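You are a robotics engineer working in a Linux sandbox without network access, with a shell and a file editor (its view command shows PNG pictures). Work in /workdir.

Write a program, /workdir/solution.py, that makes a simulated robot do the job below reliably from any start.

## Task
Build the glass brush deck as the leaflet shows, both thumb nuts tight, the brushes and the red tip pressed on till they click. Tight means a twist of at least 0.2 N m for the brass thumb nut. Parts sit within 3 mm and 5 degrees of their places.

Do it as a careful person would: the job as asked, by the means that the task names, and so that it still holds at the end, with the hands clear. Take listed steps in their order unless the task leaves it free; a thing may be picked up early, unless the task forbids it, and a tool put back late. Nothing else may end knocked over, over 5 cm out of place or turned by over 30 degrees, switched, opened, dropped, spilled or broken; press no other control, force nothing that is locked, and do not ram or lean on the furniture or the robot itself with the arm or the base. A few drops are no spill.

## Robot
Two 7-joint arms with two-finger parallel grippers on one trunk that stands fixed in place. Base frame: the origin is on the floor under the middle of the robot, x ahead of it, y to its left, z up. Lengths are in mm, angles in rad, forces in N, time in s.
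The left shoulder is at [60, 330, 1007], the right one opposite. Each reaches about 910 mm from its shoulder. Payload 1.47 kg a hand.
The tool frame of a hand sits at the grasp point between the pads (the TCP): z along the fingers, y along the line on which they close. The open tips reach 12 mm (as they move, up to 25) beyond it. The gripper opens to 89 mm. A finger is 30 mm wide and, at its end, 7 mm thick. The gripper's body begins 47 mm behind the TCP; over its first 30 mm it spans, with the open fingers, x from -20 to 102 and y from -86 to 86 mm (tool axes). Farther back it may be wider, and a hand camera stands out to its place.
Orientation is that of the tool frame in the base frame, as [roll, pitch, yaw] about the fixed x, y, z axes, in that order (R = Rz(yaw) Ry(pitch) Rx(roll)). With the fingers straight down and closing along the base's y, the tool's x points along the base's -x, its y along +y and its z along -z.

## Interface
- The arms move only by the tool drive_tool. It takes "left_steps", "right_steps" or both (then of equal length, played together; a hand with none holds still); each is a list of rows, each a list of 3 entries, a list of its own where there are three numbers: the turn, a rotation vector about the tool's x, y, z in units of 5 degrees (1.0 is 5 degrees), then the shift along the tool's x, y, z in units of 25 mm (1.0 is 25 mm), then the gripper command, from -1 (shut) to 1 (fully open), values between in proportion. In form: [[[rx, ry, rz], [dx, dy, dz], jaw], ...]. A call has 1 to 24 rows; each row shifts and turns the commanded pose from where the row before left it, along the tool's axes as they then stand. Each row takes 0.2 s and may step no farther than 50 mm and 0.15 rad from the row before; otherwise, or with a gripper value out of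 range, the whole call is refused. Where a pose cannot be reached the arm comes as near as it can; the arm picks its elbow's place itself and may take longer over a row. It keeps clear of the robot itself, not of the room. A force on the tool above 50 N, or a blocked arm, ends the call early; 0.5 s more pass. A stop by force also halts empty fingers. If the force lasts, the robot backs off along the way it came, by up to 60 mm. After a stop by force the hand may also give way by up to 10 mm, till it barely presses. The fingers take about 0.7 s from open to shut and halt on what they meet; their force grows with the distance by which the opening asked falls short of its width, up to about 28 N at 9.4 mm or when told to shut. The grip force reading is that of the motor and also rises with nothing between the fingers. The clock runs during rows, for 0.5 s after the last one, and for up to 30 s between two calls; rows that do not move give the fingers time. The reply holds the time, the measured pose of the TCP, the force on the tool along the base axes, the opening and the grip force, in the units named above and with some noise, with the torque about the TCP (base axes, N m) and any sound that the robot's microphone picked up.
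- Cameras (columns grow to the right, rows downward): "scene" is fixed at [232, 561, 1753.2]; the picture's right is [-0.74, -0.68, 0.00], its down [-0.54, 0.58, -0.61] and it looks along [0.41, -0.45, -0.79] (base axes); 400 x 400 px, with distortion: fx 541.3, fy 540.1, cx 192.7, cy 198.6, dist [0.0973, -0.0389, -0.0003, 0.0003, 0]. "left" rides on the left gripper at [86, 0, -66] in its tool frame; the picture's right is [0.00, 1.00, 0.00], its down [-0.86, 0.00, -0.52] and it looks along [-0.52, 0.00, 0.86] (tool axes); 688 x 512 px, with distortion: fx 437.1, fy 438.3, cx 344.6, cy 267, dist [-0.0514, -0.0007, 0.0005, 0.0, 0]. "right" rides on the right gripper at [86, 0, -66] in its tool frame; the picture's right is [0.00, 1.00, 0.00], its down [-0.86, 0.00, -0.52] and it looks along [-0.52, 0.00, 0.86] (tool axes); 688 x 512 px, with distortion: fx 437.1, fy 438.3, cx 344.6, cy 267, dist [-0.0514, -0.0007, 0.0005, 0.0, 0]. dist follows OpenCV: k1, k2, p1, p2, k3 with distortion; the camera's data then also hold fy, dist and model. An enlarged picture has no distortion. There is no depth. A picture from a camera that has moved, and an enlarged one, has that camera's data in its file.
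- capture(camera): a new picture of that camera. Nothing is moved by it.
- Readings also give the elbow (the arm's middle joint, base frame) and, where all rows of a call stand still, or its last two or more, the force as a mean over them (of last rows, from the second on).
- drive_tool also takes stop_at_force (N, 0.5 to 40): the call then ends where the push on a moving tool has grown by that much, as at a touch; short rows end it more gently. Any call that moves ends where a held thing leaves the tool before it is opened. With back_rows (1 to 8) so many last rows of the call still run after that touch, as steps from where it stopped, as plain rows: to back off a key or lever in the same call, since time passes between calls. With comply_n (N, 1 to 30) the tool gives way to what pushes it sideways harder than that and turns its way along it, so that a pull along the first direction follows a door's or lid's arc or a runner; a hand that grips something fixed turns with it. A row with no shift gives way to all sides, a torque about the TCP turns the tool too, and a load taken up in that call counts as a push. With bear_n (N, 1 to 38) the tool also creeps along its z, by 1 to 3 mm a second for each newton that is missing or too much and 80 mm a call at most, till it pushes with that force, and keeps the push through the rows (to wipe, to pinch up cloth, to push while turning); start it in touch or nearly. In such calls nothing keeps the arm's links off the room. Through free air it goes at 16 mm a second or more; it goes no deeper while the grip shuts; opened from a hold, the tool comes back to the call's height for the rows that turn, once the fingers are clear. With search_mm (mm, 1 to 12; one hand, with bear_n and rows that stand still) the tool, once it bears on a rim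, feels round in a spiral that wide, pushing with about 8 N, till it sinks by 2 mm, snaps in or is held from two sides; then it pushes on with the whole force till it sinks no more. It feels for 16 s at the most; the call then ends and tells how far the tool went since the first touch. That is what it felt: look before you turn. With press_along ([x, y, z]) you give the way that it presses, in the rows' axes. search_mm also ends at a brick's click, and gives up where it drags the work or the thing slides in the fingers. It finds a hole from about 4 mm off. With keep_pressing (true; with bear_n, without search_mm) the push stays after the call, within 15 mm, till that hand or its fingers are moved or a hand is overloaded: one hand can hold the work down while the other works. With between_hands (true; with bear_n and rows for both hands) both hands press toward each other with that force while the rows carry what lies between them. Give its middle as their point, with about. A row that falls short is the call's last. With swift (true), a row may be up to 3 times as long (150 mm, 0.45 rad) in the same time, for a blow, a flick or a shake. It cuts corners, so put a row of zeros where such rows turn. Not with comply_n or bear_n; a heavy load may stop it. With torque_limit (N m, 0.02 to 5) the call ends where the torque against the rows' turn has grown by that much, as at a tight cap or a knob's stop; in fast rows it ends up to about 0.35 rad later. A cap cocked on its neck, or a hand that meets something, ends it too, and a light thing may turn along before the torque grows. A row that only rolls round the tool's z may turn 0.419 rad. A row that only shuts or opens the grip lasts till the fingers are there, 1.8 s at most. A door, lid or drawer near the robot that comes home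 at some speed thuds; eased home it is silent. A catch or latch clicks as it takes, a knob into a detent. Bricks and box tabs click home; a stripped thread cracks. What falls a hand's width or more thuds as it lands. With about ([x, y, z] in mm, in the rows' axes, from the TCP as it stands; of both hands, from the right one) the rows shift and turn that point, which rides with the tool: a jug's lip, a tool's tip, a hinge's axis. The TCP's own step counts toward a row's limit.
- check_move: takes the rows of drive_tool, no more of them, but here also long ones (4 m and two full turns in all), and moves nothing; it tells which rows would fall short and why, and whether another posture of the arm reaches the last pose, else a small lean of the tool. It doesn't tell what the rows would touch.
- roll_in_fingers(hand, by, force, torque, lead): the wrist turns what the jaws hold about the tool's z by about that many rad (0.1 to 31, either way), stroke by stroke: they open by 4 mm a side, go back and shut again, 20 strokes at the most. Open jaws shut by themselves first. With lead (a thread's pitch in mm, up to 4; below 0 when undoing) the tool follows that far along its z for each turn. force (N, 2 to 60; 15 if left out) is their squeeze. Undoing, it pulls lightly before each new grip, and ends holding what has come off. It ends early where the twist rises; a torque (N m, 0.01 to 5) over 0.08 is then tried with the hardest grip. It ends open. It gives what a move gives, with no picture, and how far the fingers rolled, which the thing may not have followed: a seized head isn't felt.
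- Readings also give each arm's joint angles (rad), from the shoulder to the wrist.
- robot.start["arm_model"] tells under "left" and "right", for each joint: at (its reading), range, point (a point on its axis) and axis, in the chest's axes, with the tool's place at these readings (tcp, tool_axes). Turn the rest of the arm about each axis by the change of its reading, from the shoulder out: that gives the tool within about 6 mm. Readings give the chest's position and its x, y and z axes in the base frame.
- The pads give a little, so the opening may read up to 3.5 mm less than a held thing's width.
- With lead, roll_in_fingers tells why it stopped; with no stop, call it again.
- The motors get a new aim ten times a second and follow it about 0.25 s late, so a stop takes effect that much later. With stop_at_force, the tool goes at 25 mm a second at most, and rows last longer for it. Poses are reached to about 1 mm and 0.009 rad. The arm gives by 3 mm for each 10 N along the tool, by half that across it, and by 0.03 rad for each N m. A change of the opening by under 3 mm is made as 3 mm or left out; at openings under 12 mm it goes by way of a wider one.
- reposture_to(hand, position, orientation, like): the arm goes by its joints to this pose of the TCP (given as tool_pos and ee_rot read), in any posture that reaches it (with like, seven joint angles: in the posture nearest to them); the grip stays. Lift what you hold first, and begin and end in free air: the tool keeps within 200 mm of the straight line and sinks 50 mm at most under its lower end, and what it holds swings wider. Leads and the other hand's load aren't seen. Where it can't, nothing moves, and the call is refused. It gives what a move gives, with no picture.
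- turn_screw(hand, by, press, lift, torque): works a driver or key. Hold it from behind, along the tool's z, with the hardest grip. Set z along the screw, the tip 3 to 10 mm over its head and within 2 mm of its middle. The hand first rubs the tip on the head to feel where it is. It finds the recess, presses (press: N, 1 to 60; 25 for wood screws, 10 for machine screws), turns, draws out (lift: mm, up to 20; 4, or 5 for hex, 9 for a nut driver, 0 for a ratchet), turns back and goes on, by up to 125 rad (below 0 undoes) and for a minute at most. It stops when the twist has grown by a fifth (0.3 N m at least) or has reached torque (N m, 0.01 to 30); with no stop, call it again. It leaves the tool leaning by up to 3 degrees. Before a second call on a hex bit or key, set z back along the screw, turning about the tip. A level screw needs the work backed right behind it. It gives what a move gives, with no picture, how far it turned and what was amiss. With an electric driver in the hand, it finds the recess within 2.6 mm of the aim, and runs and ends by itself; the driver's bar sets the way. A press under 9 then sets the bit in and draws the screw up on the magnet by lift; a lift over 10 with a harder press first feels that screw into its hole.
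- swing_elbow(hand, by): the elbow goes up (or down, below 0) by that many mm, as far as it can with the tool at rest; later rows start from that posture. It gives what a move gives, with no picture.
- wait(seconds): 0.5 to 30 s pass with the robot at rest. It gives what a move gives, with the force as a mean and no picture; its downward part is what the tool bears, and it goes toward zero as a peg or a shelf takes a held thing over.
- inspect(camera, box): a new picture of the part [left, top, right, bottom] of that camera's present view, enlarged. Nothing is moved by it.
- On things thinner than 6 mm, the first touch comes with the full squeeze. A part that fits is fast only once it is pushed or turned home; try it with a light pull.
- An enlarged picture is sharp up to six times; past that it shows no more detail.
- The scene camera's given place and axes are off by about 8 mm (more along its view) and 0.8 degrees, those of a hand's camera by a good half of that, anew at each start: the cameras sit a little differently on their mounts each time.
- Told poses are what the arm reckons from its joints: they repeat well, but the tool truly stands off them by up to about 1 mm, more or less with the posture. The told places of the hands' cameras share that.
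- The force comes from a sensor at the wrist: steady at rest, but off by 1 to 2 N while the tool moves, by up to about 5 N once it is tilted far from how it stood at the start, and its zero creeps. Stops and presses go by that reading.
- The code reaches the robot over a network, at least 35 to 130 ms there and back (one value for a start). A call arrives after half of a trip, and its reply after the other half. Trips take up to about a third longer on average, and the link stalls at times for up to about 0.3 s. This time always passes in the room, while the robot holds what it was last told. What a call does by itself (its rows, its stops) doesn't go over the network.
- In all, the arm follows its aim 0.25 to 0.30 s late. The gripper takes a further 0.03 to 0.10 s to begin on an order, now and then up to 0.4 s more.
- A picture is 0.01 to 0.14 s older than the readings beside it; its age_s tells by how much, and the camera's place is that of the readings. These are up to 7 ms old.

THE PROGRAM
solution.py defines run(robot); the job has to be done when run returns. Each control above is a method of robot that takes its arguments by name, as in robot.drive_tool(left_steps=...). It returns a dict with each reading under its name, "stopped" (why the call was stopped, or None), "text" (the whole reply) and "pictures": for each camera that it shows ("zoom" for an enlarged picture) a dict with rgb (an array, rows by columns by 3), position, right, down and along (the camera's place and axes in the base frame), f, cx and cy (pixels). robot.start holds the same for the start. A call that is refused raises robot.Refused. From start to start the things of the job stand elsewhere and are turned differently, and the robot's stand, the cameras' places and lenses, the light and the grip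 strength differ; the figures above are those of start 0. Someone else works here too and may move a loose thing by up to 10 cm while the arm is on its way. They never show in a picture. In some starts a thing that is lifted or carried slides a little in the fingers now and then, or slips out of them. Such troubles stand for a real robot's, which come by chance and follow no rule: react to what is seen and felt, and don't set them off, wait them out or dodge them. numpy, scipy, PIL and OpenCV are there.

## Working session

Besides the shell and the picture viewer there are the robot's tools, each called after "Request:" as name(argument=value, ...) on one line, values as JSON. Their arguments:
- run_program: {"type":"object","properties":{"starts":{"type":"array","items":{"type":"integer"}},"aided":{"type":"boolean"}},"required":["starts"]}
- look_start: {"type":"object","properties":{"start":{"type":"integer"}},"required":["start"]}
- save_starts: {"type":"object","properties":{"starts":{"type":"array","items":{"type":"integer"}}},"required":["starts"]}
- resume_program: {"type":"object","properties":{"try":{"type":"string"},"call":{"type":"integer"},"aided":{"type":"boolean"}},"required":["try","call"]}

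Start 0 reads:
t: 0.0
left_tool_pos: [452.1, 665.9, 1026.1]
left_ee_rot: [3.14, 0.0, -3.14]
left_ft_force: [0.0, 0.0, 0.0]
left_moment: [0.0, 0.0, 0.0]
left_gripper_width: 89.0
left_gripper_force: 0.0
left_joint angles: [-0.483, 0.131, -0.241, 1.717, 0.031, 1.295, 2.412]
left_elbow: [133.0, 382.1, 1291.0]
right_tool_pos: [410.2, -214.3, 1051.8]
right_ee_rot: [3.141, 0.0, 3.14]
right_ft_force: [0.0, 0.0, 0.0]
right_moment: [0.0, 0.0, 0.0]
right_gripper_width: 89.0
right_gripper_force: 0.0
right_joint angles: [1.375, -0.604, -0.803, 2.147, -0.424, 1.452, -2.417]
right_elbow: [71.0, -471.1, 1269.1]
chest position: [0.1, 0.0, 1006.9]
chest axes: [[1.0, 0.0, 0.0], [0.0, 1.0, 0.0], [0.0, 0.0, 1.0]]
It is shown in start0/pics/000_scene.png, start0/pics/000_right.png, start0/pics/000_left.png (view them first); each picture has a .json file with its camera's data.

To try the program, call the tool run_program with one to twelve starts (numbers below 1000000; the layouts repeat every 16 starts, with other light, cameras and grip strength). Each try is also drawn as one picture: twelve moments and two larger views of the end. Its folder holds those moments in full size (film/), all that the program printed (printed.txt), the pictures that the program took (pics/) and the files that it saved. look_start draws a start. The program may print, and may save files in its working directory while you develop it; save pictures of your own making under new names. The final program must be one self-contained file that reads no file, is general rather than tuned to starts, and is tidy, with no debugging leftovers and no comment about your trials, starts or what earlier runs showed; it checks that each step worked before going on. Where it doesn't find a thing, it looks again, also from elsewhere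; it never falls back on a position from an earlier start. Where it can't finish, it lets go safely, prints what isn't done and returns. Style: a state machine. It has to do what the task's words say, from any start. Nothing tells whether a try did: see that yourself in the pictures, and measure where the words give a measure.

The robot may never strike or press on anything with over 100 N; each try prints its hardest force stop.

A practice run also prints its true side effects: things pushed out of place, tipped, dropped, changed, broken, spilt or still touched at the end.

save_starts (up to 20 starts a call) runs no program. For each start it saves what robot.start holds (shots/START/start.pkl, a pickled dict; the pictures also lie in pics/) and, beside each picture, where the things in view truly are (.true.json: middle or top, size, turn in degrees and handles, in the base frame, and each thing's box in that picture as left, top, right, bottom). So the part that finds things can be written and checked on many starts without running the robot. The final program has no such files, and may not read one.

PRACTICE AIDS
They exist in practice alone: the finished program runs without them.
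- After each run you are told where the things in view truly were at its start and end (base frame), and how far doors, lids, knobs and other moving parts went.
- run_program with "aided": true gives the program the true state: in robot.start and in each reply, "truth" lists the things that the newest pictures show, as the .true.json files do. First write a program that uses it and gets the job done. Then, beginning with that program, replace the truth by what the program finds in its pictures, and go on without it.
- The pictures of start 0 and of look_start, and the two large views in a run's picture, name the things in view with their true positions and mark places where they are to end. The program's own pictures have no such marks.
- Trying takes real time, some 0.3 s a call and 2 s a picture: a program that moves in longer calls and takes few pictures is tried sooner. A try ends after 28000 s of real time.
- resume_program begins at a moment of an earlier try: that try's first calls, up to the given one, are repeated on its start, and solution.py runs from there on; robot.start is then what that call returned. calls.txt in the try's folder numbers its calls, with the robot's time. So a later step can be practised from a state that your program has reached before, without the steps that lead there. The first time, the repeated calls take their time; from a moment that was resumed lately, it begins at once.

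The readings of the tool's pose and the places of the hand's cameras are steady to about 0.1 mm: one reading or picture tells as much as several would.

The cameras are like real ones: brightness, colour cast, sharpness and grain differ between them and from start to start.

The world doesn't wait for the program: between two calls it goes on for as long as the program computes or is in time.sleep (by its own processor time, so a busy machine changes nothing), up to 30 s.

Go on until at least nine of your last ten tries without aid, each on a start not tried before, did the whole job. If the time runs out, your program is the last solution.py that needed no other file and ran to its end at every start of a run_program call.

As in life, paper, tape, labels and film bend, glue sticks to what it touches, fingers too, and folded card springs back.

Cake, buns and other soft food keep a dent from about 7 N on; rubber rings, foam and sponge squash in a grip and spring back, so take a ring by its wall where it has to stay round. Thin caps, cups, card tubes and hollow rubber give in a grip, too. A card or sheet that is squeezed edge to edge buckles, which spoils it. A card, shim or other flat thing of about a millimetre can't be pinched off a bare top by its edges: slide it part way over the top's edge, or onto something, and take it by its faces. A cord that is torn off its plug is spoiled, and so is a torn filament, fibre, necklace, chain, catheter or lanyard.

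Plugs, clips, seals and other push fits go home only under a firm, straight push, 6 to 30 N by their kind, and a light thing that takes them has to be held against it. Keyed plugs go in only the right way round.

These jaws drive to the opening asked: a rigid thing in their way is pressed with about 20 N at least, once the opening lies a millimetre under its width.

```bash
cd /workdir; ls -laR . | head -50; cat start0/pics/*.json; nproc; free -g; python3 -c "import cv2, scipy, numpy; print(cv2.__version__, scipy.__version__, numpy.__version__)"; pip list 2>/dev/null
```

```text
.:
total 16
drwxr-xr-x  4 agent agent 4096 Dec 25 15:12 .
drwxr-xr-x 22 root  root  4096 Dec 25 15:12 ..
drwxr-xr-x  2 agent agent 4096 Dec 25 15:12 pics
drwxr-xr-x  3 agent agent 4096 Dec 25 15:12 start0

./pics:
total 8
drwxr-xr-x 2 agent agent 4096 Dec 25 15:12 .
drwxr-xr-x 4 agent agent 4096 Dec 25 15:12 ..

./start0:
total 12
drwxr-xr-x 3 agent agent 4096 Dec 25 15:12 .
drwxr-xr-x 4 agent agent 4096 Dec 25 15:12 ..
drwxr-xr-x 2 agent agent 4096 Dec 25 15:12 pics

./start0/pics:
total 1232
drwxr-xr-x 2 agent agent   4096 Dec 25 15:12 .
drwxr-xr-x 3 agent agent   4096 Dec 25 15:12 ..
-rw-r--r-- 1 agent agent    266 Jan  1  1970 000_left.json
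-rw-r--r-- 1 agent agent 493808 Jan  1  1970 000_left.png
-rw-r--r-- 1 agent agent    270 Jan  1  1970 000_right.json
-rw-r--r-- 1 agent agent 465598 Jan  1  1970 000_right.png
-rw-r--r-- 1 agent agent    276 Jan  1  1970 000_scene.json
-rw-r--r-- 1 agent agent 276060 Jan  1  1970 000_scene.png
{"position": [364.5, 666.3, 1093.0], "right": [-0.0008, 1.0, 0.0012], "down": [0.8565, 0.0, 0.5162], "along": [0.5162, 0.0015, -0.8565], "f": 437.1, "cx": 344.6, "cy": 267.0, "fy": 438.3, "dist": [-0.0514, -0.0007, 0.0005, 0.0, 0], "model": "radial", "age_s": 0.028}{"position": [324.4, -214.9, 1118.8], "right": [0.0013, 1.0, -0.0005], "down": [0.8566, -0.0009, 0.516], "along": [0.516, -0.0012, -0.8566], "f": 437.1, "cx": 344.6, "cy": 267.0, "fy": 438.3, "dist": [-0.0514, -0.0007, 0.0005, 0.0, 0], "model": "radial", "age_s": 0.043}{"position": [232.0, 561.0, 1753.2], "right": [-0.7356, -0.6774, 0.0], "down": [-0.5381, 0.5843, -0.6074], "along": [0.4115, -0.4468, -0.7944], "f": 541.3, "cx": 192.7, "cy": 198.6, "fy": 540.1, "dist": [0.0973, -0.0389, -0.0003, 0.0003, 0], "model": "radial", "age_s": 0.101}2
               total        used        free      shared  buff/cache   available
Mem:               3           0           3           0           0           3
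Swap:              0           0           0
4.12.0 1.16.1 2.3.5
```

View /workdir/start0/pics/000_scene.png

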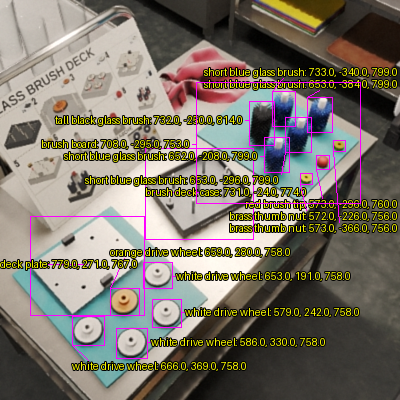

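View /workdir/start0/pics/000_right.png

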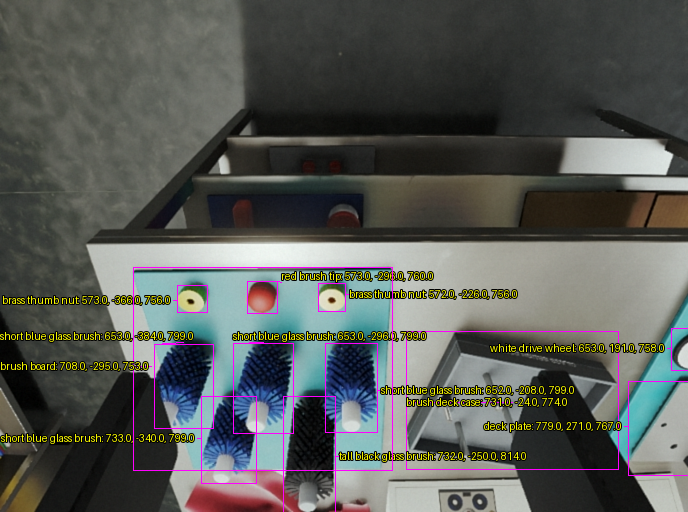

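View /workdir/start0/pics/000_left.png

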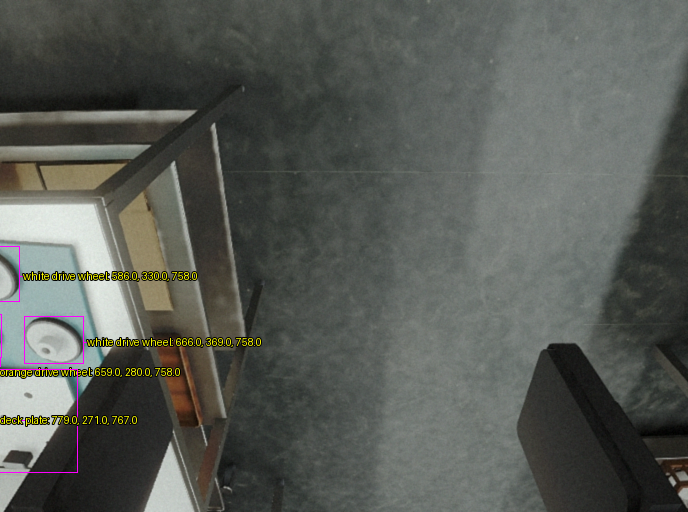

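Request:
save_starts(starts=[0,1,2,3,4,5,6,7,8,9,10,11,12,13,14,15])

```text
shots/0: start.pkl, pics/000_scene.true.json, pics/000_right.true.json, pics/000_left.true.json
shots/1: start.pkl, pics/000_scene.true.json, pics/000_right.true.json, pics/000_left.true.json
shots/2: start.pkl, pics/000_scene.true.json, pics/000_right.true.json, pics/000_left.true.json
shots/3: start.pkl, pics/000_scene.true.json, pics/000_right.true.json, pics/000_left.true.json
shots/4: start.pkl, pics/000_scene.true.json, pics/000_right.true.json, pics/000_left.true.json
shots/5: start.pkl, pics/000_scene.true.json, pics/000_right.true.json, pics/000_left.true.json
shots/6: start.pkl, pics/000_scene.true.json, pics/000_right.true.json, pics/000_left.true.json
shots/7: start.pkl, pics/000_scene.true.json, pics/000_right.true.json, pics/000_left.true.json
shots/8: start.pkl, pics/000_scene.true.json, pics/000_right.true.json, pics/000_left.true.json
shots/9: start.pkl, pics/000_scene.true.json, pics/000_right.true.json, pics/000_left.true.json
shots/10: start.pkl, pics/000_scene.true.json, pics/000_right.true.json, pics/000_left.true.json
shots/11: start.pkl, pics/000_scene.true.json, pics/000_right.true.json, pics/000_left.true.json
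shots/12: start.pkl, pics/000_scene.true.json, pics/000_right.true.json, pics/000_left.true.json
shots/13: start.pkl, pics/000_scene.true.json, pics/000_right.true.json, pics/000_left.true.json
shots/14: start.pkl, pics/000_scene.true.json, pics/000_right.true.json, pics/000_left.true.json
shots/15: start.pkl, pics/000_scene.true.json, pics/000_right.true.json, pics/000_left.true.json
```

```bash
cd /workdir; ls -R shots/0; cat shots/0/pics/000_scene.true.json; python3 -c "
import pickle
d=pickle.load(open('shots/0/start.pkl','rb'))
for k,v in d.items():
    if k=='pictures':
        for c,p in v.items():
            print(c,{a:(b if a!='rgb' else b.shape) for a,b in p.items()})
    else: print(k,repr(v))
"
```

```text
shots/0:
pics
start.pkl

shots/0/pics:
000_left.json
000_left.png
000_left.true.json
000_right.json
000_right.png
000_right.true.json
000_scene.json
000_scene.png
000_scene.true.json
{"time_s": 0.0, "things": [{"name": "brush deck case", "centre": [731.0, -24.0, 774.0], "size": [188.0, 164.0, 68.0], "yaw": -105.0, "tilt": 0, "foot_top_z": [740.0, 808.0], "box": [145, 148, 253, 239]}, {"name": "orange drive wheel", "centre": [659.0, 280.0, 758.0], "size": [58.0, 55.0, 20.0], "yaw": -94.0, "tilt": 0, "foot_top_z": [748.0, 768.0], "box": [110, 288, 139, 315]}, {"name": "white drive wheel", "centre": [666.0, 369.0, 758.0], "size": [58.0, 55.0, 20.0], "yaw": -94.0, "tilt": 0, "foot_top_z": [748.0, 768.0], "box": [72, 316, 104, 345]}, {"name": "white drive wheel", "centre": [653.0, 191.0, 758.0], "size": [58.0, 55.0, 20.0], "yaw": -94.0, "tilt": 0, "foot_top_z": [748.0, 768.0], "box": [143, 262, 172, 288]}, {"name": "white drive wheel", "centre": [586.0, 330.0, 758.0], "size": [58.0, 55.0, 20.0], "yaw": -94.0, "tilt": 0, "foot_top_z": [748.0, 768.0], "box": [116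, 328, 147, 358]}, {"name": "white drive wheel", "centre": [579.0, 242.0, 758.0], "size": [58.0, 55.0, 20.0], "yaw": -94.0, "tilt": 0, "foot_top_z": [748.0, 768.0], "box": [152, 299, 181, 327]}, {"name": "deck plate", "centre": [779.0, 271.0, 767.0], "size": [184.0, 148.0, 22.0], "yaw": -94.0, "tilt": 0, "foot_top_z": [756.0, 778.0], "box": [30, 216, 144, 315]}, {"name": "tall black glass brush", "centre": [732.0, -250.0, 814.0], "size": [50.0, 50.0, 131.0], "yaw": -90.0, "tilt": 0, "foot_top_z": [748.0, 879.0], "box": [249, 101, 274, 145]}, {"name": "short blue glass brush", "centre": [652.0, -208.0, 799.0], "size": [50.0, 50.0, 101.0], "yaw": -90.0, "tilt": 0, "foot_top_z": [748.0, 849.0], "box": [264, 137, 289, 172]}, {"name": "short blue glass brush", "centre": [653.0, -296.0, 799.0], "size": [50.0, 50.0, 101.0], "yaw": -90.0, "tilt": 0, "foot_top_z": [748.0, 849.0], "box": [285, 117, 311, 152]}, {"name": "short blue glass brush", "centre": [653.0, -384.0, 799.0], "size": [50.0, 50.0, 101.0], "yaw": -90.0, "tilt": 0, "foot_top_z": [748.0, 849.0], "box": [307, 97, 332, 132]}, {"name": "short blue glass brush", "centre": [733.0, -340.0, 799.0], "size": [50.0, 50.0, 101.0], "yaw": -90.0, "tilt": 0, "foot_top_z": [748.0, 849.0], "box": [272, 91, 295, 126]}, {"name": "red brush tip", "centre": [573.0, -296.0, 760.0], "size": [28.0, 28.0, 23.0], "yaw": -90.0, "tilt": 0, "foot_top_z": [748.0, 771.0], "box": [316, 155, 329, 169]}, {"name": "brass thumb nut", "centre": [572.0, -226.0, 756.0], "size": [27.0, 27.0, 15.0], "yaw": -90.0, "tilt": 0, "foot_top_z": [748.0, 763.0], "box": [300, 173, 312, 184]}, {"name": "brass thumb nut", "centre": [573.0, -366.0, 756.0], "size": [27.0, 27.0, 15.0], "yaw": -90.0, "tilt": 0, "foot_top_z": [748.0, 763.0], "box": [333, 140, 345, 151]},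 {"name": "brush board", "centre": [708.0, -295.0, 753.0], "size": [260.0, 320.0, 26.0], "yaw": -90.0, "tilt": 0, "foot_top_z": [740.0, 767.0], "box": [196, 82, 360, 203]}]}stopped None
text 't: 0.0\nleft_tool_pos: [452.1, 665.9, 1026.1]\nleft_ee_rot: [3.14, 0.0, -3.14]\nleft_ft_force: [0.0, 0.0, 0.0]\nleft_moment: [0.0, 0.0, 0.0]\nleft_gripper_width: 89.0\nleft_gripper_force: 0.0\nleft_joint angles: [-0.483, 0.131, -0.241, 1.717, 0.031, 1.295, 2.412]\nleft_elbow: [133.0, 382.1, 1291.0]\nright_tool_pos: [410.2, -214.3, 1051.8]\nright_ee_rot: [3.141, 0.0, 3.14]\nright_ft_force: [0.0, 0.0, 0.0]\nright_moment: [0.0, 0.0, 0.0]\nright_gripper_width: 89.0\nright_gripper_force: 0.0\nright_joint angles: [1.375, -0.604, -0.803, 2.147, -0.424, 1.452, -2.417]\nright_elbow: [71.0, -471.1, 1269.1]\nchest position: [0.1, 0.0, 1006.9]\nchest axes: [[1.0, 0.0, 0.0], [0.0, 1.0, 0.0], [0.0, 0.0, 1.0]]'
t 0.0
left_tool_pos [452.1, 665.9, 1026.1]
left_ee_rot [3.14, 0.0, -3.14]
left_ft_force [0.0, 0.0, 0.0]
left_moment [0.0, 0.0, 0.0]
left_gripper_width 89.0
left_gripper_force 0.0
left_joint angles [-0.483, 0.131, -0.241, 1.717, 0.031, 1.295, 2.412]
left_elbow [133.0, 382.1, 1291.0]
right_tool_pos [410.2, -214.3, 1051.8]
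right_ee_rot [3.141, 0.0, 3.14]
right_ft_force [0.0, 0.0, 0.0]
right_moment [0.0, 0.0, 0.0]
right_gripper_width 89.0
right_gripper_force 0.0
right_joint angles [1.375, -0.604, -0.803, 2.147, -0.424, 1.452, -2.417]
right_elbow [71.0, -471.1, 1269.1]
chest position [0.1, 0.0, 1006.9]
chest axes [[1.0, 0.0, 0.0], [0.0, 1.0, 0.0], [0.0, 0.0, 1.0]]
scene {'position': array([ 232. ,  561. , 1753.2]), 'right': array([-0.7356, -0.6774,  0.    ]), 'down': array([-0.5381,  0.5843, -0.6074]), 'along': array([ 0.4115, -0.4468, -0.7944]), 'f': 541.3, 'cx': 192.7, 'cy': 198.6, 'fy': 540.1, 'dist': array([ 0.0973, -0.0389, -0.0003,  0.0003,  0.    ]), 'model': 'radial', 'age_s': 0.101, 'rgb': (400, 400, 3)}
right {'position': array([ 324.4, -214.9, 1118.8]), 'right': array([ 1.3e-03,  1.0e+00, -5.0e-04]), 'down': array([ 0.8566, -0.0009,  0.516 ]), 'along': array([ 0.516 , -0.0012, -0.8566]), 'f': 437.1, 'cx': 344.6, 'cy': 267.0, 'fy': 438.3, 'dist': array([-0.0514, -0.0007,  0.0005,  0.    ,  0.    ]), 'model': 'radial', 'age_s': 0.043, 'rgb': (512, 688, 3)}
left {'position': array([ 364.5,  666.3, 1093. ]), 'right': array([-8.0e-04,  1.0e+00,  1.2e-03]), 'down': array([0.8565, 0.    , 0.5162]), 'along': array([ 0.5162,  0.0015, -0.8565]), 'f': 437.1, 'cx': 344.6, 'cy': 267.0, 'fy': 438.3, 'dist': array([-0.0514, -0.0007,  0.0005,  0.    ,  0.    ]), 'model': 'radial', 'age_s': 0.028, 'rgb': (512, 688, 3)}
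arm_model {'left': {'at': [-0.48363, 0.13125, -0.2412, 1.71723, 0.03176, 1.29573, 2.41135], 'range': [[-3.05433, 3.05433], [-2.02458, 2.05949], [-3.05433, 3.05433], [-0.05236, 3.15905], [-3.05433, 3.05433], [-1.65806, 3.10669], [-3.05433, 3.05433]], 'point': [[60.0, 330.0, 0.0], [60.0, 330.0, 0.0], [93.9, 347.8, 290.5], [132.9, 382.4, 283.8], [395.5, 614.8, 265.8], [395.5, 614.8, 265.8], [452.1, 665.7, 168.9]], 'axis': [[0.0, 0.0, -1.0], [-0.465, 0.8853, 0.0], [-0.1158, -0.0608, -0.9914], [-0.6612, 0.7496, 0.0313], [-0.7164, -0.6432, 0.2704], [-0.6679, 0.7442, 0.0006], [-0.0005, -0.0013, 1.0]], 'slides': [False, False, False, False, False, False, False], 'tcp': [452.2, 665.9, 19.1], 'tool_axes': [[-1.0, -0.0011, -0.0005], [-0.0011, 1.0, 0.0013], [0.0005, 0.0013, -1.0]]}, 'right': {'at': [1.37619, -0.60371, -0.80355, 2.14728, -0.42481, 1.45211, -2.41763], 'range': [[-3.05433, 3.05433], [-2.02458, 2.05949], [-3.05433, 3.05433], [-0.05236, 3.15905], [-3.05433, 3.05433], [-1.65806, 3.10669], [-3.05433, 3.05433]], 'point': [[60.0, -330.0, 0.0], [60.0, -330.0, 0.0], [27.8, -493.2, 241.2], [70.7, -471.0, 261.9], [353.1, -264.4, 291.5], [353.1, -264.4, 291.5], [410.1, -214.2, 194.5]], 'axis': [[0.0, 0.0, 1.0], [-0.9811, 0.1935, 0.0], [-0.1098, -0.5569, 0.8233], [-0.5664, 0.7157, 0.4086], [0.7446, 0.6569, -0.1185], [-0.6616, 0.7499, -0.0006], [0.0004, -0.0005, -1.0]], 'slides': [False, False, False, False, False, False, False], 'tcp': [410.2, -214.3, 44.7], 'tool_axes': [[-1.0, 0.0009, -0.0004], [0.0009, 1.0, -0.0005], [0.0004, -0.0005, -1.0]]}}
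```

```bash
cd /workdir; mkdir -p dev; python3 -c "
import pickle,numpy as np,cv2
ims=[]
for s in range(16):
    d=pickle.load(open(f'shots/{s}/start.pkl','rb'))
    im=d['pictures']['scene']['rgb'].copy()
    cv2.putText(im,str(s),(5,25),0,0.8,(255,255,0),2)
    ims.append(im)
M=np.vstack([np.hstack(ims[i*4:i*4+4]) for i in range(4)])
cv2.imwrite('dev/scenes.png',M[...,::-1])
"
```

```text
(no output)
```

View /workdir/dev/scenes.png

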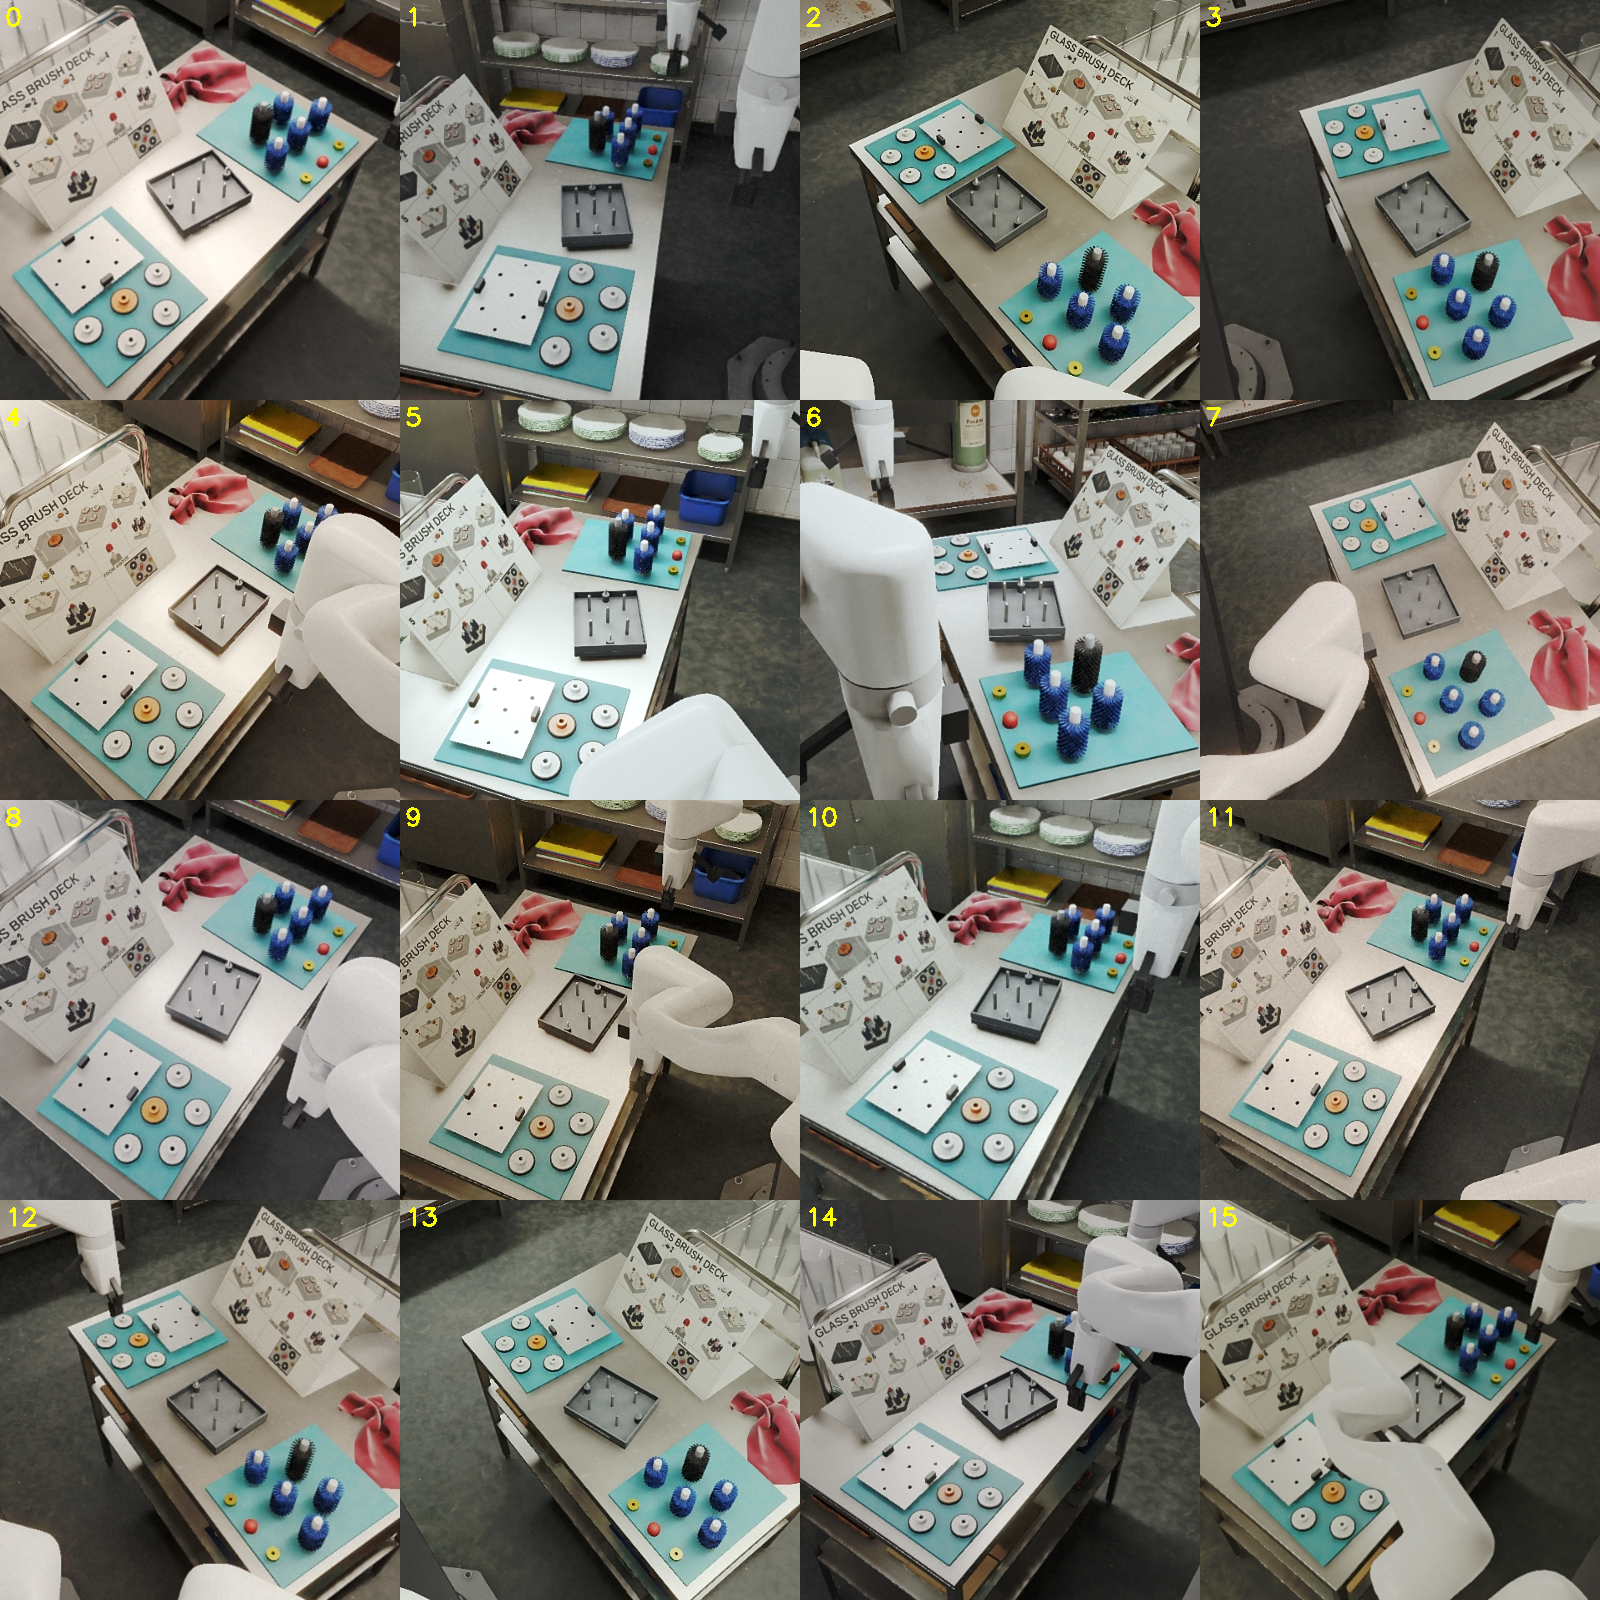

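```bash
cd /workdir; python3 -c "
import pickle,numpy as np,json
for s in range(16):
    d=pickle.load(open(f'shots/{s}/start.pkl','rb'))
    print('---',s,'L',d['left_tool_pos'],d['left_ee_rot'],'R',d['right_tool_pos'],d['right_ee_rot'],'chest',d['chest position'], 'scene',d['pictures']['scene']['position'], 'f',d['pictures']['scene']['f'],d['pictures']['left']['f'],d['pictures']['right']['f'])
    print('   jl',d['left_joint angles'],'jr',d['right_joint angles'])
    t=json.load(open(f'shots/{s}/pics/000_scene.true.json'))
    print('   ',' | '.join('%s %d %d %d y%d'%(x['name'].split()[0]+'_'+x['name'].split()[-1],*x['centre'],x['yaw']) for x in t['things']))
"
```

```text
--- 0 L [452.1, 665.9, 1026.1] [3.14, 0.0, -3.14] R [410.2, -214.3, 1051.8] [3.141, 0.0, 3.14] chest [0.1, 0.0, 1006.9] scene [ 232.   561.  1753.2] f 541.3 437.1 437.1
   jl [-0.483, 0.131, -0.241, 1.717, 0.031, 1.295, 2.412] jr [1.375, -0.604, -0.803, 2.147, -0.424, 1.452, -2.417]
    brush_case 731 -24 774 y-105 | orange_wheel 659 280 758 y-94 | white_wheel 666 369 758 y-94 | white_wheel 653 191 758 y-94 | white_wheel 586 330 758 y-94 | white_wheel 579 242 758 y-94 | deck_plate 779 271 767 y-94 | tall_brush 732 -250 814 y-90 | short_brush 652 -208 799 y-90 | short_brush 653 -296 799 y-90 | short_brush 653 -384 799 y-90 | short_brush 733 -340 799 y-90 | red_tip 573 -296 760 y-90 | brass_nut 572 -226 756 y-90 | brass_nut 573 -366 756 y-90 | brush_board 708 -295 753 y-90
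--- 1 L [418.0, 199.4, 1048.4] [3.14, 0.0, -3.142] R [548.0, -298.1, 1019.7] [3.142, 0.0, -3.141] chest [-0.1, -0.2, 1007.0] scene [ 533.   734.8 1438.2] f 403.5 437.1 437.1
   jl [0.668, -0.347, -0.269, 2.142, -0.094, 1.337, -2.705] jr [1.857, -0.541, -1.497, 1.817, -0.548, 1.398, -2.665]
    brush_case 685 16 774 y-73 | orange_wheel 675 290 758 y-91 | white_wheel 677 379 758 y-91 | white_wheel 673 201 758 y-91 | white_wheel 599 336 758 y-91 | white_wheel 597 247 758 y-91 | deck_plate 795 287 767 y-91 | tall_brush 738 -266 814 y-95 | short_brush 662 -216 799 y-95 | short_brush 655 -304 799 y-95 | short_brush 647 -391 799 y-95 | short_brush 731 -355 799 y-95 | red_tip 575 -297 760 y-95 | brass_nut 581 -227 756 y-95 | brass_nut 569 -367 756 y-95 | brush_board 710 -308 753 y-95
--- 2 L [445.5, 673.4, 1034.4] [-3.141, 0.0, -3.141] R [347.2, -609.3, 1088.0] [-3.141, 0.0, 3.141] chest [-0.1, -0.0, 1006.9] scene [ 184.4 -637.4 1763.5] f 533.6 437.1 437.1
   jl [-0.482, 0.131, -0.265, 1.695, 0.035, 1.319, 2.389] jr [-0.71, -0.262, -0.052, 1.967, -0.014, 1.438, 2.382]
    brush_case 700 24 774 y-88 | orange_wheel 664 289 758 y-87 | white_wheel 659 378 758 y-87 | white_wheel 668 200 758 y-87 | white_wheel 585 330 758 y-87 | white_wheel 589 241 758 y-87 | deck_plate 783 295 767 y-87 | tall_brush 731 -267 814 y-88 | short_brush 649 -227 799 y-88 | short_brush 653 -315 799 y-88 | short_brush 656 -403 799 y-88 | short_brush 734 -357 799 y-88 | red_tip 573 -318 760 y-88 | brass_nut 570 -248 756 y-88 | brass_nut 576 -388 756 y-88
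--- 3 L [455.0, 662.2, 1007.3] [-3.141, 0.0, -3.141] R [338.2, -617.6, 1018.4] [-3.141, 0.0, 3.142] chest [-0.2, -0.1, 1007.1] scene [ 343.3 -652.5 1811.8] f 504.9 437.1 437.1
   jl [-0.646, 0.133, -0.056, 1.763, 0.009, 1.246, 2.436] jr [-0.73, -0.26, -0.065, 2.162, -0.017, 1.239, 2.356]
    brush_case 693 -35 774 y-81 | orange_wheel 663 280 758 y-96 | white_wheel 672 369 758 y-96 | white_wheel 654 192 758 y-96 | white_wheel 591 333 758 y-96 | white_wheel 582 244 758 y-96 | deck_plate 782 268 767 y-96 | tall_brush 735 -263 814 y-95 | short_brush 658 -213 799 y-95 | short_brush 651 -301 799 y-95 | short_brush 644 -389 799 y-95 | short_brush 727 -352 799 y-95 | red_tip 572 -295 760 y-95 | brass_nut 577 -225 756 y-95 | brass_nut 566 -364 756 y-95
--- 4 L [425.5, 182.1, 1048.7] [3.141, 0.0, 3.142] R [400.9, -230.8, 1095.2] [3.14, 0.003, -3.142] chest [-0.0, 0.0, 1007.1] scene [ 347.5  510.1 1623.7] f 442.8 437.1 437.1
   jl [0.684, -0.298, -0.258, 2.1, -0.079, 1.332, -2.688] jr [1.363, -0.649, -0.747, 2.054, -0.426, 1.588, -2.424]
    brush_case 700 -10 774 y-90 | orange_wheel 656 289 758 y-87 | white_wheel 652 378 758 y-87 | white_wheel 660 201 758 y-87 | white_wheel 577 330 758 y-87 | white_wheel 581 241 758 y-87 | deck_plate 776 295 767 y-87 | tall_brush 730 -266 814 y-93 | short_brush 652 -218 799 y-93 | short_brush 647 -306 799 y-93 | short_brush 643 -394 799 y-93 | short_brush 725 -355 799 y-93 | red_tip 568 -302 760 y-93 | brass_nut 571 -232 756 y-93 | brass_nut 564 -372 756 y-93 | drive_board 706 292 748 y-87
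--- 5 L [450.5, 667.9, 1022.7] [-3.142, 0.0, 3.142] R [411.3, -212.6, 1092.4] [-3.142, 0.0, -3.141] chest [0.0, 0.1, 1007.0] scene [ 403.7  848.6 1616. ] f 515.7 437.1 437.1
   jl [-0.489, 0.133, -0.241, 1.724, 0.033, 1.288, 2.405] jr [1.382, -0.572, -0.771, 2.023, -0.387, 1.552, -2.438]
    brush_case 670 -7 774 y-69 | orange_wheel 669 294 758 y-87 | white_wheel 665 383 758 y-87 | white_wheel 673 205 758 y-87 | white_wheel 590 335 758 y-87 | white_wheel 594 246 758 y-87 | deck_plate 789 300 767 y-87 | tall_brush 726 -266 814 y-86 | short_brush 643 -228 799 y-86 | short_brush 649 -316 799 y-86 | short_brush 654 -404 799 y-86 | short_brush 731 -356 799 y-86 | red_tip 569 -321 760 y-86 | brass_nut 565 -251 756 y-86 | brass_nut 573 -391 756 y-86
--- 6 L [438.7, 147.1, 1022.5] [3.141, -0.002, -3.141] R [349.3, -607.5, 1044.1] [-3.138, 0.0, 3.14] chest [-0.0, -0.1, 1007.1] scene [ 329.5 -918.1 1476.9] f 545.2 437.1 437.1
   jl [0.698, -0.199, -0.229, 2.086, -0.047, 1.25, -2.651] jr [-0.925, -0.269, 0.143, 2.096, 0.037, 1.311, 2.346]
    brush_case 709 14 774 y-106 | orange_wheel 659 298 758 y-92 | white_wheel 661 387 758 y-92 | white_wheel 656 209 758 y-92 | white_wheel 583 345 758 y-92 | white_wheel 580 256 758 y-92 | deck_plate 779 295 767 y-92 | tall_brush 729 -254 814 y-93 | short_brush 652 -207 799 y-93 | short_brush 647 -295 799 y-93 | short_brush 643 -383 799 y-93 | short_brush 725 -344 799 y-93 | red_tip 567 -291 760 y-93 | brass_nut 571 -221 756 y-93 | brass_nut 564 -361 756 y-93 | drive_board 709 297 748 y-92
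--- 7 L [452.8, 664.8, 1084.1] [3.141, -0.001, -3.141] R [442.7, -248.8, 1013.5] [-3.141, 0.0, -3.141] chest [-0.0, -0.0, 1007.1] scene [ 432.3 -514.2 1728.7] f 400.7 437.1 437.1
   jl [-0.473, 0.14, -0.257, 1.543, 0.035, 1.464, 2.412] jr [1.593, -0.77, -1.045, 2.157, -0.651, 1.464, -2.36]
    brush_case 704 -23 774 y-93 | orange_wheel 669 289 758 y-87 | white_wheel 665 378 758 y-87 | white_wheel 674 200 758 y-87 | white_wheel 590 330 758 y-87 | white_wheel 594 241 758 y-87 | deck_plate 789 295 767 y-87 | tall_brush 730 -267 814 y-88 | short_brush 648 -227 799 y-88 | short_brush 652 -315 799 y-88 | short_brush 655 -403 799 y-88 | short_brush 733 -357 799 y-88 | red_tip 572 -318 760 y-88 | brass_nut 569 -248 756 y-88 | brass_nut 574 -388 756 y-88 | brush_board 707 -313 753 y-88
--- 8 L [423.1, 187.2, 1036.5] [-3.141, 0.0, 3.141] R [407.8, -218.8, 1076.8] [3.142, 0.0, -3.142] chest [-0.0, -0.1, 1006.8] scene [ 415.1  465.6 1671.5] f 434.6 437.1 437.1
   jl [0.681, -0.312, -0.265, 2.147, -0.084, 1.297, -2.691] jr [1.363, -0.606, -0.771, 2.084, -0.408, 1.522, -2.431]
    brush_case 720 -17 774 y-82 | orange_wheel 657 286 758 y-87 | white_wheel 652 375 758 y-87 | white_wheel 663 197 758 y-87 | white_wheel 578 326 758 y-87 | white_wheel 583 237 758 y-87 | deck_plate 777 293 767 y-87 | tall_brush 736 -256 814 y-94 | short_brush 658 -208 799 y-94 | short_brush 653 -296 799 y-94 | short_brush 647 -383 799 y-94 | short_brush 730 -345 799 y-94 | red_tip 573 -291 760 y-94 | brass_nut 578 -221 756 y-94 | brass_nut 569 -360 756 y-94 | drive_board 707 289 748 y-87
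--- 9 L [461.0, 218.3, 1005.5] [3.141, 0.0, -3.142] R [577.7, -315.7, 990.4] [3.136, 0.002, 3.14] chest [-0.1, -0.1, 1007.0] scene [ 323.9  787.2 1844.8] f 545.2 437.1 437.1
   jl [1.372, -0.384, -0.965, 2.133, -0.332, 1.253, -2.59] jr [1.986, -0.778, -1.539, 1.745, -0.778, 1.464, -2.58]
    brush_case 712 -47 774 y-96 | orange_wheel 663 293 758 y-92 | white_wheel 666 382 758 y-92 | white_wheel 661 204 758 y-92 | white_wheel 588 340 758 y-92 | white_wheel 585 251 758 y-92 | deck_plate 783 289 767 y-92 | tall_brush 729 -264 814 y-87 | short_brush 647 -225 799 y-87 | short_brush 651 -313 799 y-87 | short_brush 655 -401 799 y-87 | short_brush 733 -354 799 y-87 | red_tip 571 -317 760 y-87 | brass_nut 568 -247 756 y-87 | brass_nut 574 -386 756 y-87 | brush_board 706 -310 753 y-87
--- 10 L [434.2, 160.4, 1049.3] [-3.141, 0.0, -3.141] R [344.7, -611.8, 1057.0] [3.141, 0.0, -3.142] chest [-0.0, -0.1, 1007.0] scene [ 364.7  740.  1484. ] f 465.0 437.1 437.1
   jl [0.698, -0.239, -0.241, 2.047, -0.058, 1.326, -2.665] jr [-0.939, -0.271, 0.138, 2.059, 0.038, 1.349, 2.327]
    brush_case 725 -14 774 y-83 | orange_wheel 660 295 758 y-93 | white_wheel 665 384 758 y-93 | white_wheel 655 206 758 y-93 | white_wheel 586 344 758 y-93 | white_wheel 581 255 758 y-93 | deck_plate 780 288 767 y-93 | tall_brush 724 -250 814 y-89 | short_brush 643 -208 799 y-89 | short_brush 644 -296 799 y-89 | short_brush 645 -384 799 y-89 | short_brush 725 -340 799 y-89 | red_tip 564 -297 760 y-89 | brass_nut 563 -227 756 y-89 | brass_nut 565 -367 756 y-89 | drive_board 710 292 748 y-93
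--- 11 L [451.0, 666.8, 1033.9] [3.141, 0.0, 3.141] R [435.3, -157.4, 1021.1] [3.14, 0.0, -3.141] chest [-0.1, 0.1, 1006.8] scene [ 320.   624.4 1766.2] f 463.4 437.1 437.1
   jl [-0.463, 0.133, -0.267, 1.695, 0.037, 1.321, 2.405] jr [1.45, -0.37, -0.885, 2.107, -0.295, 1.288, -2.456]
    brush_case 686 -16 774 y-122 | orange_wheel 660 293 758 y-88 | white_wheel 656 382 758 y-88 | white_wheel 664 204 758 y-88 | white_wheel 581 334 758 y-88 | white_wheel 585 245 758 y-88 | deck_plate 780 298 767 y-88 | tall_brush 723 -271 814 y-91 | short_brush 644 -227 799 y-91 | short_brush 643 -315 799 y-91 | short_brush 641 -403 799 y-91 | short_brush 722 -361 799 y-91 | red_tip 563 -313 760 y-91 | brass_nut 564 -243 756 y-91 | brass_nut 562 -383 756 y-91 | brush_board 698 -316 753 y-91
--- 12 L [556.3, 219.2, 988.2] [-3.141, -0.002, -3.142] R [336.7, -619.8, 1091.4] [-3.141, 0.0, 3.142] chest [-0.3, -0.0, 1007.1] scene [ 206.  -629.5 1736.9] f 502.0 437.1 437.1
   jl [2.136, -0.609, -1.613, 1.803, -0.625, 1.36, -2.477] jr [-0.963, -0.264, 0.131, 1.955, 0.035, 1.449, 2.3]
    brush_case 691 -36 774 y-85 | orange_wheel 658 283 758 y-90 | white_wheel 659 372 758 y-90 | white_wheel 657 194 758 y-90 | white_wheel 581 328 758 y-90 | white_wheel 580 239 758 y-90 | deck_plate 778 282 767 y-90 | tall_brush 734 -276 814 y-90 | short_brush 654 -233 799 y-90 | short_brush 654 -321 799 y-90 | short_brush 653 -409 799 y-90 | short_brush 734 -366 799 y-90 | red_tip 574 -321 760 y-90 | brass_nut 574 -251 756 y-90 | brass_nut 574 -391 756 y-90 | drive_board 708 282 748 y-90
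--- 13 L [451.1, 667.0, 988.4] [-3.142, 0.0, 3.142] R [341.9, -614.6, 1082.0] [3.142, 0.0, 3.14] chest [0.0, 0.0, 1007.0] scene [ 226.4 -544.9 1852.4] f 511.7 437.1 437.1
   jl [-0.653, 0.141, -0.063, 1.808, 0.009, 1.194, 2.424] jr [-0.742, -0.265, -0.04, 1.986, -0.012, 1.419, 2.363]
    brush_case 706 -7 774 y-73 | orange_wheel 675 292 758 y-93 | white_wheel 680 381 758 y-93 | white_wheel 670 203 758 y-93 | white_wheel 601 341 758 y-93 | white_wheel 596 252 758 y-93 | deck_plate 795 285 767 y-93 | tall_brush 734 -271 814 y-90 | short_brush 654 -228 799 y-90 | short_brush 654 -316 799 y-90 | short_brush 655 -404 799 y-90 | short_brush 734 -361 799 y-90 | red_tip 574 -317 760 y-90 | brass_nut 574 -247 756 y-90 | brass_nut 575 -387 756 y-90
--- 14 L [443.1, 132.6, 1058.7] [-3.14, 0.0, 3.14] R [565.6, -320.7, 996.5] [3.141, 0.002, -3.142] chest [-0.0, -0.0, 1007.0] scene [ 145.9  832.5 1714.8] f 545.2 437.1 437.1
   jl [1.018, -0.19, -0.492, 1.955, -0.091, 1.354, -2.59] jr [1.918, -0.696, -1.531, 1.791, -0.705, 1.428, -2.621]
    brush_case 722 -20 774 y-106 | orange_wheel 660 295 758 y-91 | white_wheel 662 384 758 y-91 | white_wheel 659 206 758 y-91 | white_wheel 584 340 758 y-91 | white_wheel 583 251 758 y-91 | deck_plate 780 293 767 y-91 | tall_brush 728 -261 814 y-89 | short_brush 647 -219 799 y-89 | short_brush 649 -307 799 y-89 | short_brush 650 -395 799 y-89 | short_brush 729 -351 799 y-89 | red_tip 569 -308 760 y-89 | brass_nut 568 -238 756 y-89 | brass_nut 570 -378 756 y-89 | brush_board 704 -306 753 y-89
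--- 15 L [583.2, 284.8, 988.1] [-3.142, 0.002, -3.14] R [486.2, -220.7, 1004.7] [-3.14, 0.0, -3.14] chest [-0.1, -0.1, 1007.0] scene [ 171.1  681.7 1871.2] f 545.2 437.1 437.1
   jl [2.098, -0.581, -1.721, 1.738, -0.592, 1.347, -2.644] jr [1.817, -0.672, -1.25, 2.023, -0.642, 1.407, -2.372]
    brush_case 681 -27 774 y-97 | orange_wheel 674 294 758 y-94 | white_wheel 680 383 758 y-94 | white_wheel 668 206 758 y-94 | white_wheel 600 344 758 y-94 | white_wheel 594 255 758 y-94 | deck_plate 793 286 767 y-94 | tall_brush 727 -250 814 y-91 | short_brush 648 -206 799 y-91 | short_brush 646 -294 799 y-91 | short_brush 645 -382 799 y-91 | short_brush 725 -340 799 y-91 | red_tip 566 -292 760 y-91 | brass_nut 567 -222 756 y-91 | brass_nut 565 -362 756 y-91 | drive_board 723 291 748 y-94
```

Request:
look_start(start=2)

```text
t: 0.0
left_tool_pos: [445.5, 673.4, 1034.4]
left_ee_rot: [-3.141, 0.0, -3.141]
left_ft_force: [0.0, 0.0, 0.0]
left_moment: [0.0, 0.0, 0.0]
left_gripper_width: 88.7
left_gripper_force: 0.0
left_joint angles: [-0.482, 0.131, -0.265, 1.695, 0.035, 1.319, 2.389]
left_elbow: [132.0, 383.1, 1291.1]
right_tool_pos: [347.2, -609.3, 1088.0]
right_ee_rot: [-3.141, 0.0, 3.141]
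right_ft_force: [0.0, 0.0, 0.0]
right_moment: [0.0, 0.0, 0.0]
right_gripper_width: 88.7
right_gripper_force: 0.0
right_joint angles: [-0.71, -0.262, -0.052, 1.967, -0.014, 1.438, 2.382]
right_elbow: [39.2, -316.1, 1304.1]
chest position: [-0.1, -0.0, 1006.9]
chest axes: [[1.0, 0.0, 0.0], [0.0, 1.0, 0.0], [0.0, 0.0, 1.0]]
pictures: runs/002_start2/pics/000_scene.png, runs/002_start2/pics/000_right.png, runs/002_start2/pics/000_left.png
```

```bash
cd /workdir; python3 -c "
import cv2
im=cv2.imread('runs/002_start2/pics/000_scene.png'); print(im.shape)
cv2.imwrite('dev/a.png',cv2.resize(im,None,fx=3,fy=3,interpolation=cv2.INTER_CUBIC))
"; python3 -c "
import pickle
for s in range(16):
    d=pickle.load(open(f'shots/{s}/start.pkl','rb'))
    for c in ['left','right']:
        p=d['pictures'][c]; print(s,c,p['f'],p['fy'],p['cx'],p['cy'],p['dist'],p['rgb'].shape)
"
```

```text
(400, 400, 3)
0 left 437.1 438.3 344.6 267.0 [-0.0514 -0.0007  0.0005  0.      0.    ] (512, 688, 3)
0 right 437.1 438.3 344.6 267.0 [-0.0514 -0.0007  0.0005  0.      0.    ] (512, 688, 3)
1 left 437.1 438.3 344.6 267.0 [-0.0514 -0.0007  0.0005  0.      0.    ] (512, 688, 3)
1 right 437.1 438.3 344.6 267.0 [-0.0514 -0.0007  0.0005  0.      0.    ] (512, 688, 3)
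2 left 437.1 438.3 344.6 267.0 [-0.0514 -0.0007  0.0005  0.      0.    ] (512, 688, 3)
2 right 437.1 438.3 344.6 267.0 [-0.0514 -0.0007  0.0005  0.      0.    ] (512, 688, 3)
3 left 437.1 438.3 344.6 267.0 [-0.0514 -0.0007  0.0005  0.      0.    ] (512, 688, 3)
3 right 437.1 438.3 344.6 267.0 [-0.0514 -0.0007  0.0005  0.      0.    ] (512, 688, 3)
4 left 437.1 438.3 344.6 267.0 [-0.0514 -0.0007  0.0005  0.      0.    ] (512, 688, 3)
4 right 437.1 438.3 344.6 267.0 [-0.0514 -0.0007  0.0005  0.      0.    ] (512, 688, 3)
5 left 437.1 438.3 344.6 267.0 [-0.0514 -0.0007  0.0005  0.      0.    ] (512, 688, 3)
5 right 437.1 438.3 344.6 267.0 [-0.0514 -0.0007  0.0005  0.      0.    ] (512, 688, 3)
6 left 437.1 438.3 344.6 267.0 [-0.0514 -0.0007  0.0005  0.      0.    ] (512, 688, 3)
6 right 437.1 438.3 344.6 267.0 [-0.0514 -0.0007  0.0005  0.      0.    ] (512, 688, 3)
7 left 437.1 438.3 344.6 267.0 [-0.0514 -0.0007  0.0005  0.      0.    ] (512, 688, 3)
7 right 437.1 438.3 344.6 267.0 [-0.0514 -0.0007  0.0005  0.      0.    ] (512, 688, 3)
8 left 437.1 438.3 344.6 267.0 [-0.0514 -0.0007  0.0005  0.      0.    ] (512, 688, 3)
8 right 437.1 438.3 344.6 267.0 [-0.0514 -0.0007  0.0005  0.      0.    ] (512, 688, 3)
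9 left 437.1 438.3 344.6 267.0 [-0.0514 -0.0007  0.0005  0.      0.    ] (512, 688, 3)
9 right 437.1 438.3 344.6 267.0 [-0.0514 -0.0007  0.0005  0.      0.    ] (512, 688, 3)
10 left 437.1 438.3 344.6 267.0 [-0.0514 -0.0007  0.0005  0.      0.    ] (512, 688, 3)
10 right 437.1 438.3 344.6 267.0 [-0.0514 -0.0007  0.0005  0.      0.    ] (512, 688, 3)
11 left 437.1 438.3 344.6 267.0 [-0.0514 -0.0007  0.0005  0.      0.    ] (512, 688, 3)
11 right 437.1 438.3 344.6 267.0 [-0.0514 -0.0007  0.0005  0.      0.    ] (512, 688, 3)
12 left 437.1 438.3 344.6 267.0 [-0.0514 -0.0007  0.0005  0.      0.    ] (512, 688, 3)
12 right 437.1 438.3 344.6 267.0 [-0.0514 -0.0007  0.0005  0.      0.    ] (512, 688, 3)
13 left 437.1 438.3 344.6 267.0 [-0.0514 -0.0007  0.0005  0.      0.    ] (512, 688, 3)
13 right 437.1 438.3 344.6 267.0 [-0.0514 -0.0007  0.0005  0.      0.    ] (512, 688, 3)
14 left 437.1 438.3 344.6 267.0 [-0.0514 -0.0007  0.0005  0.      0.    ] (512, 688, 3)
14 right 437.1 438.3 344.6 267.0 [-0.0514 -0.0007  0.0005  0.      0.    ] (512, 688, 3)
15 left 437.1 438.3 344.6 267.0 [-0.0514 -0.0007  0.0005  0.      0.    ] (512, 688, 3)
15 right 437.1 438.3 344.6 267.0 [-0.0514 -0.0007  0.0005  0.      0.    ] (512, 688, 3)
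```

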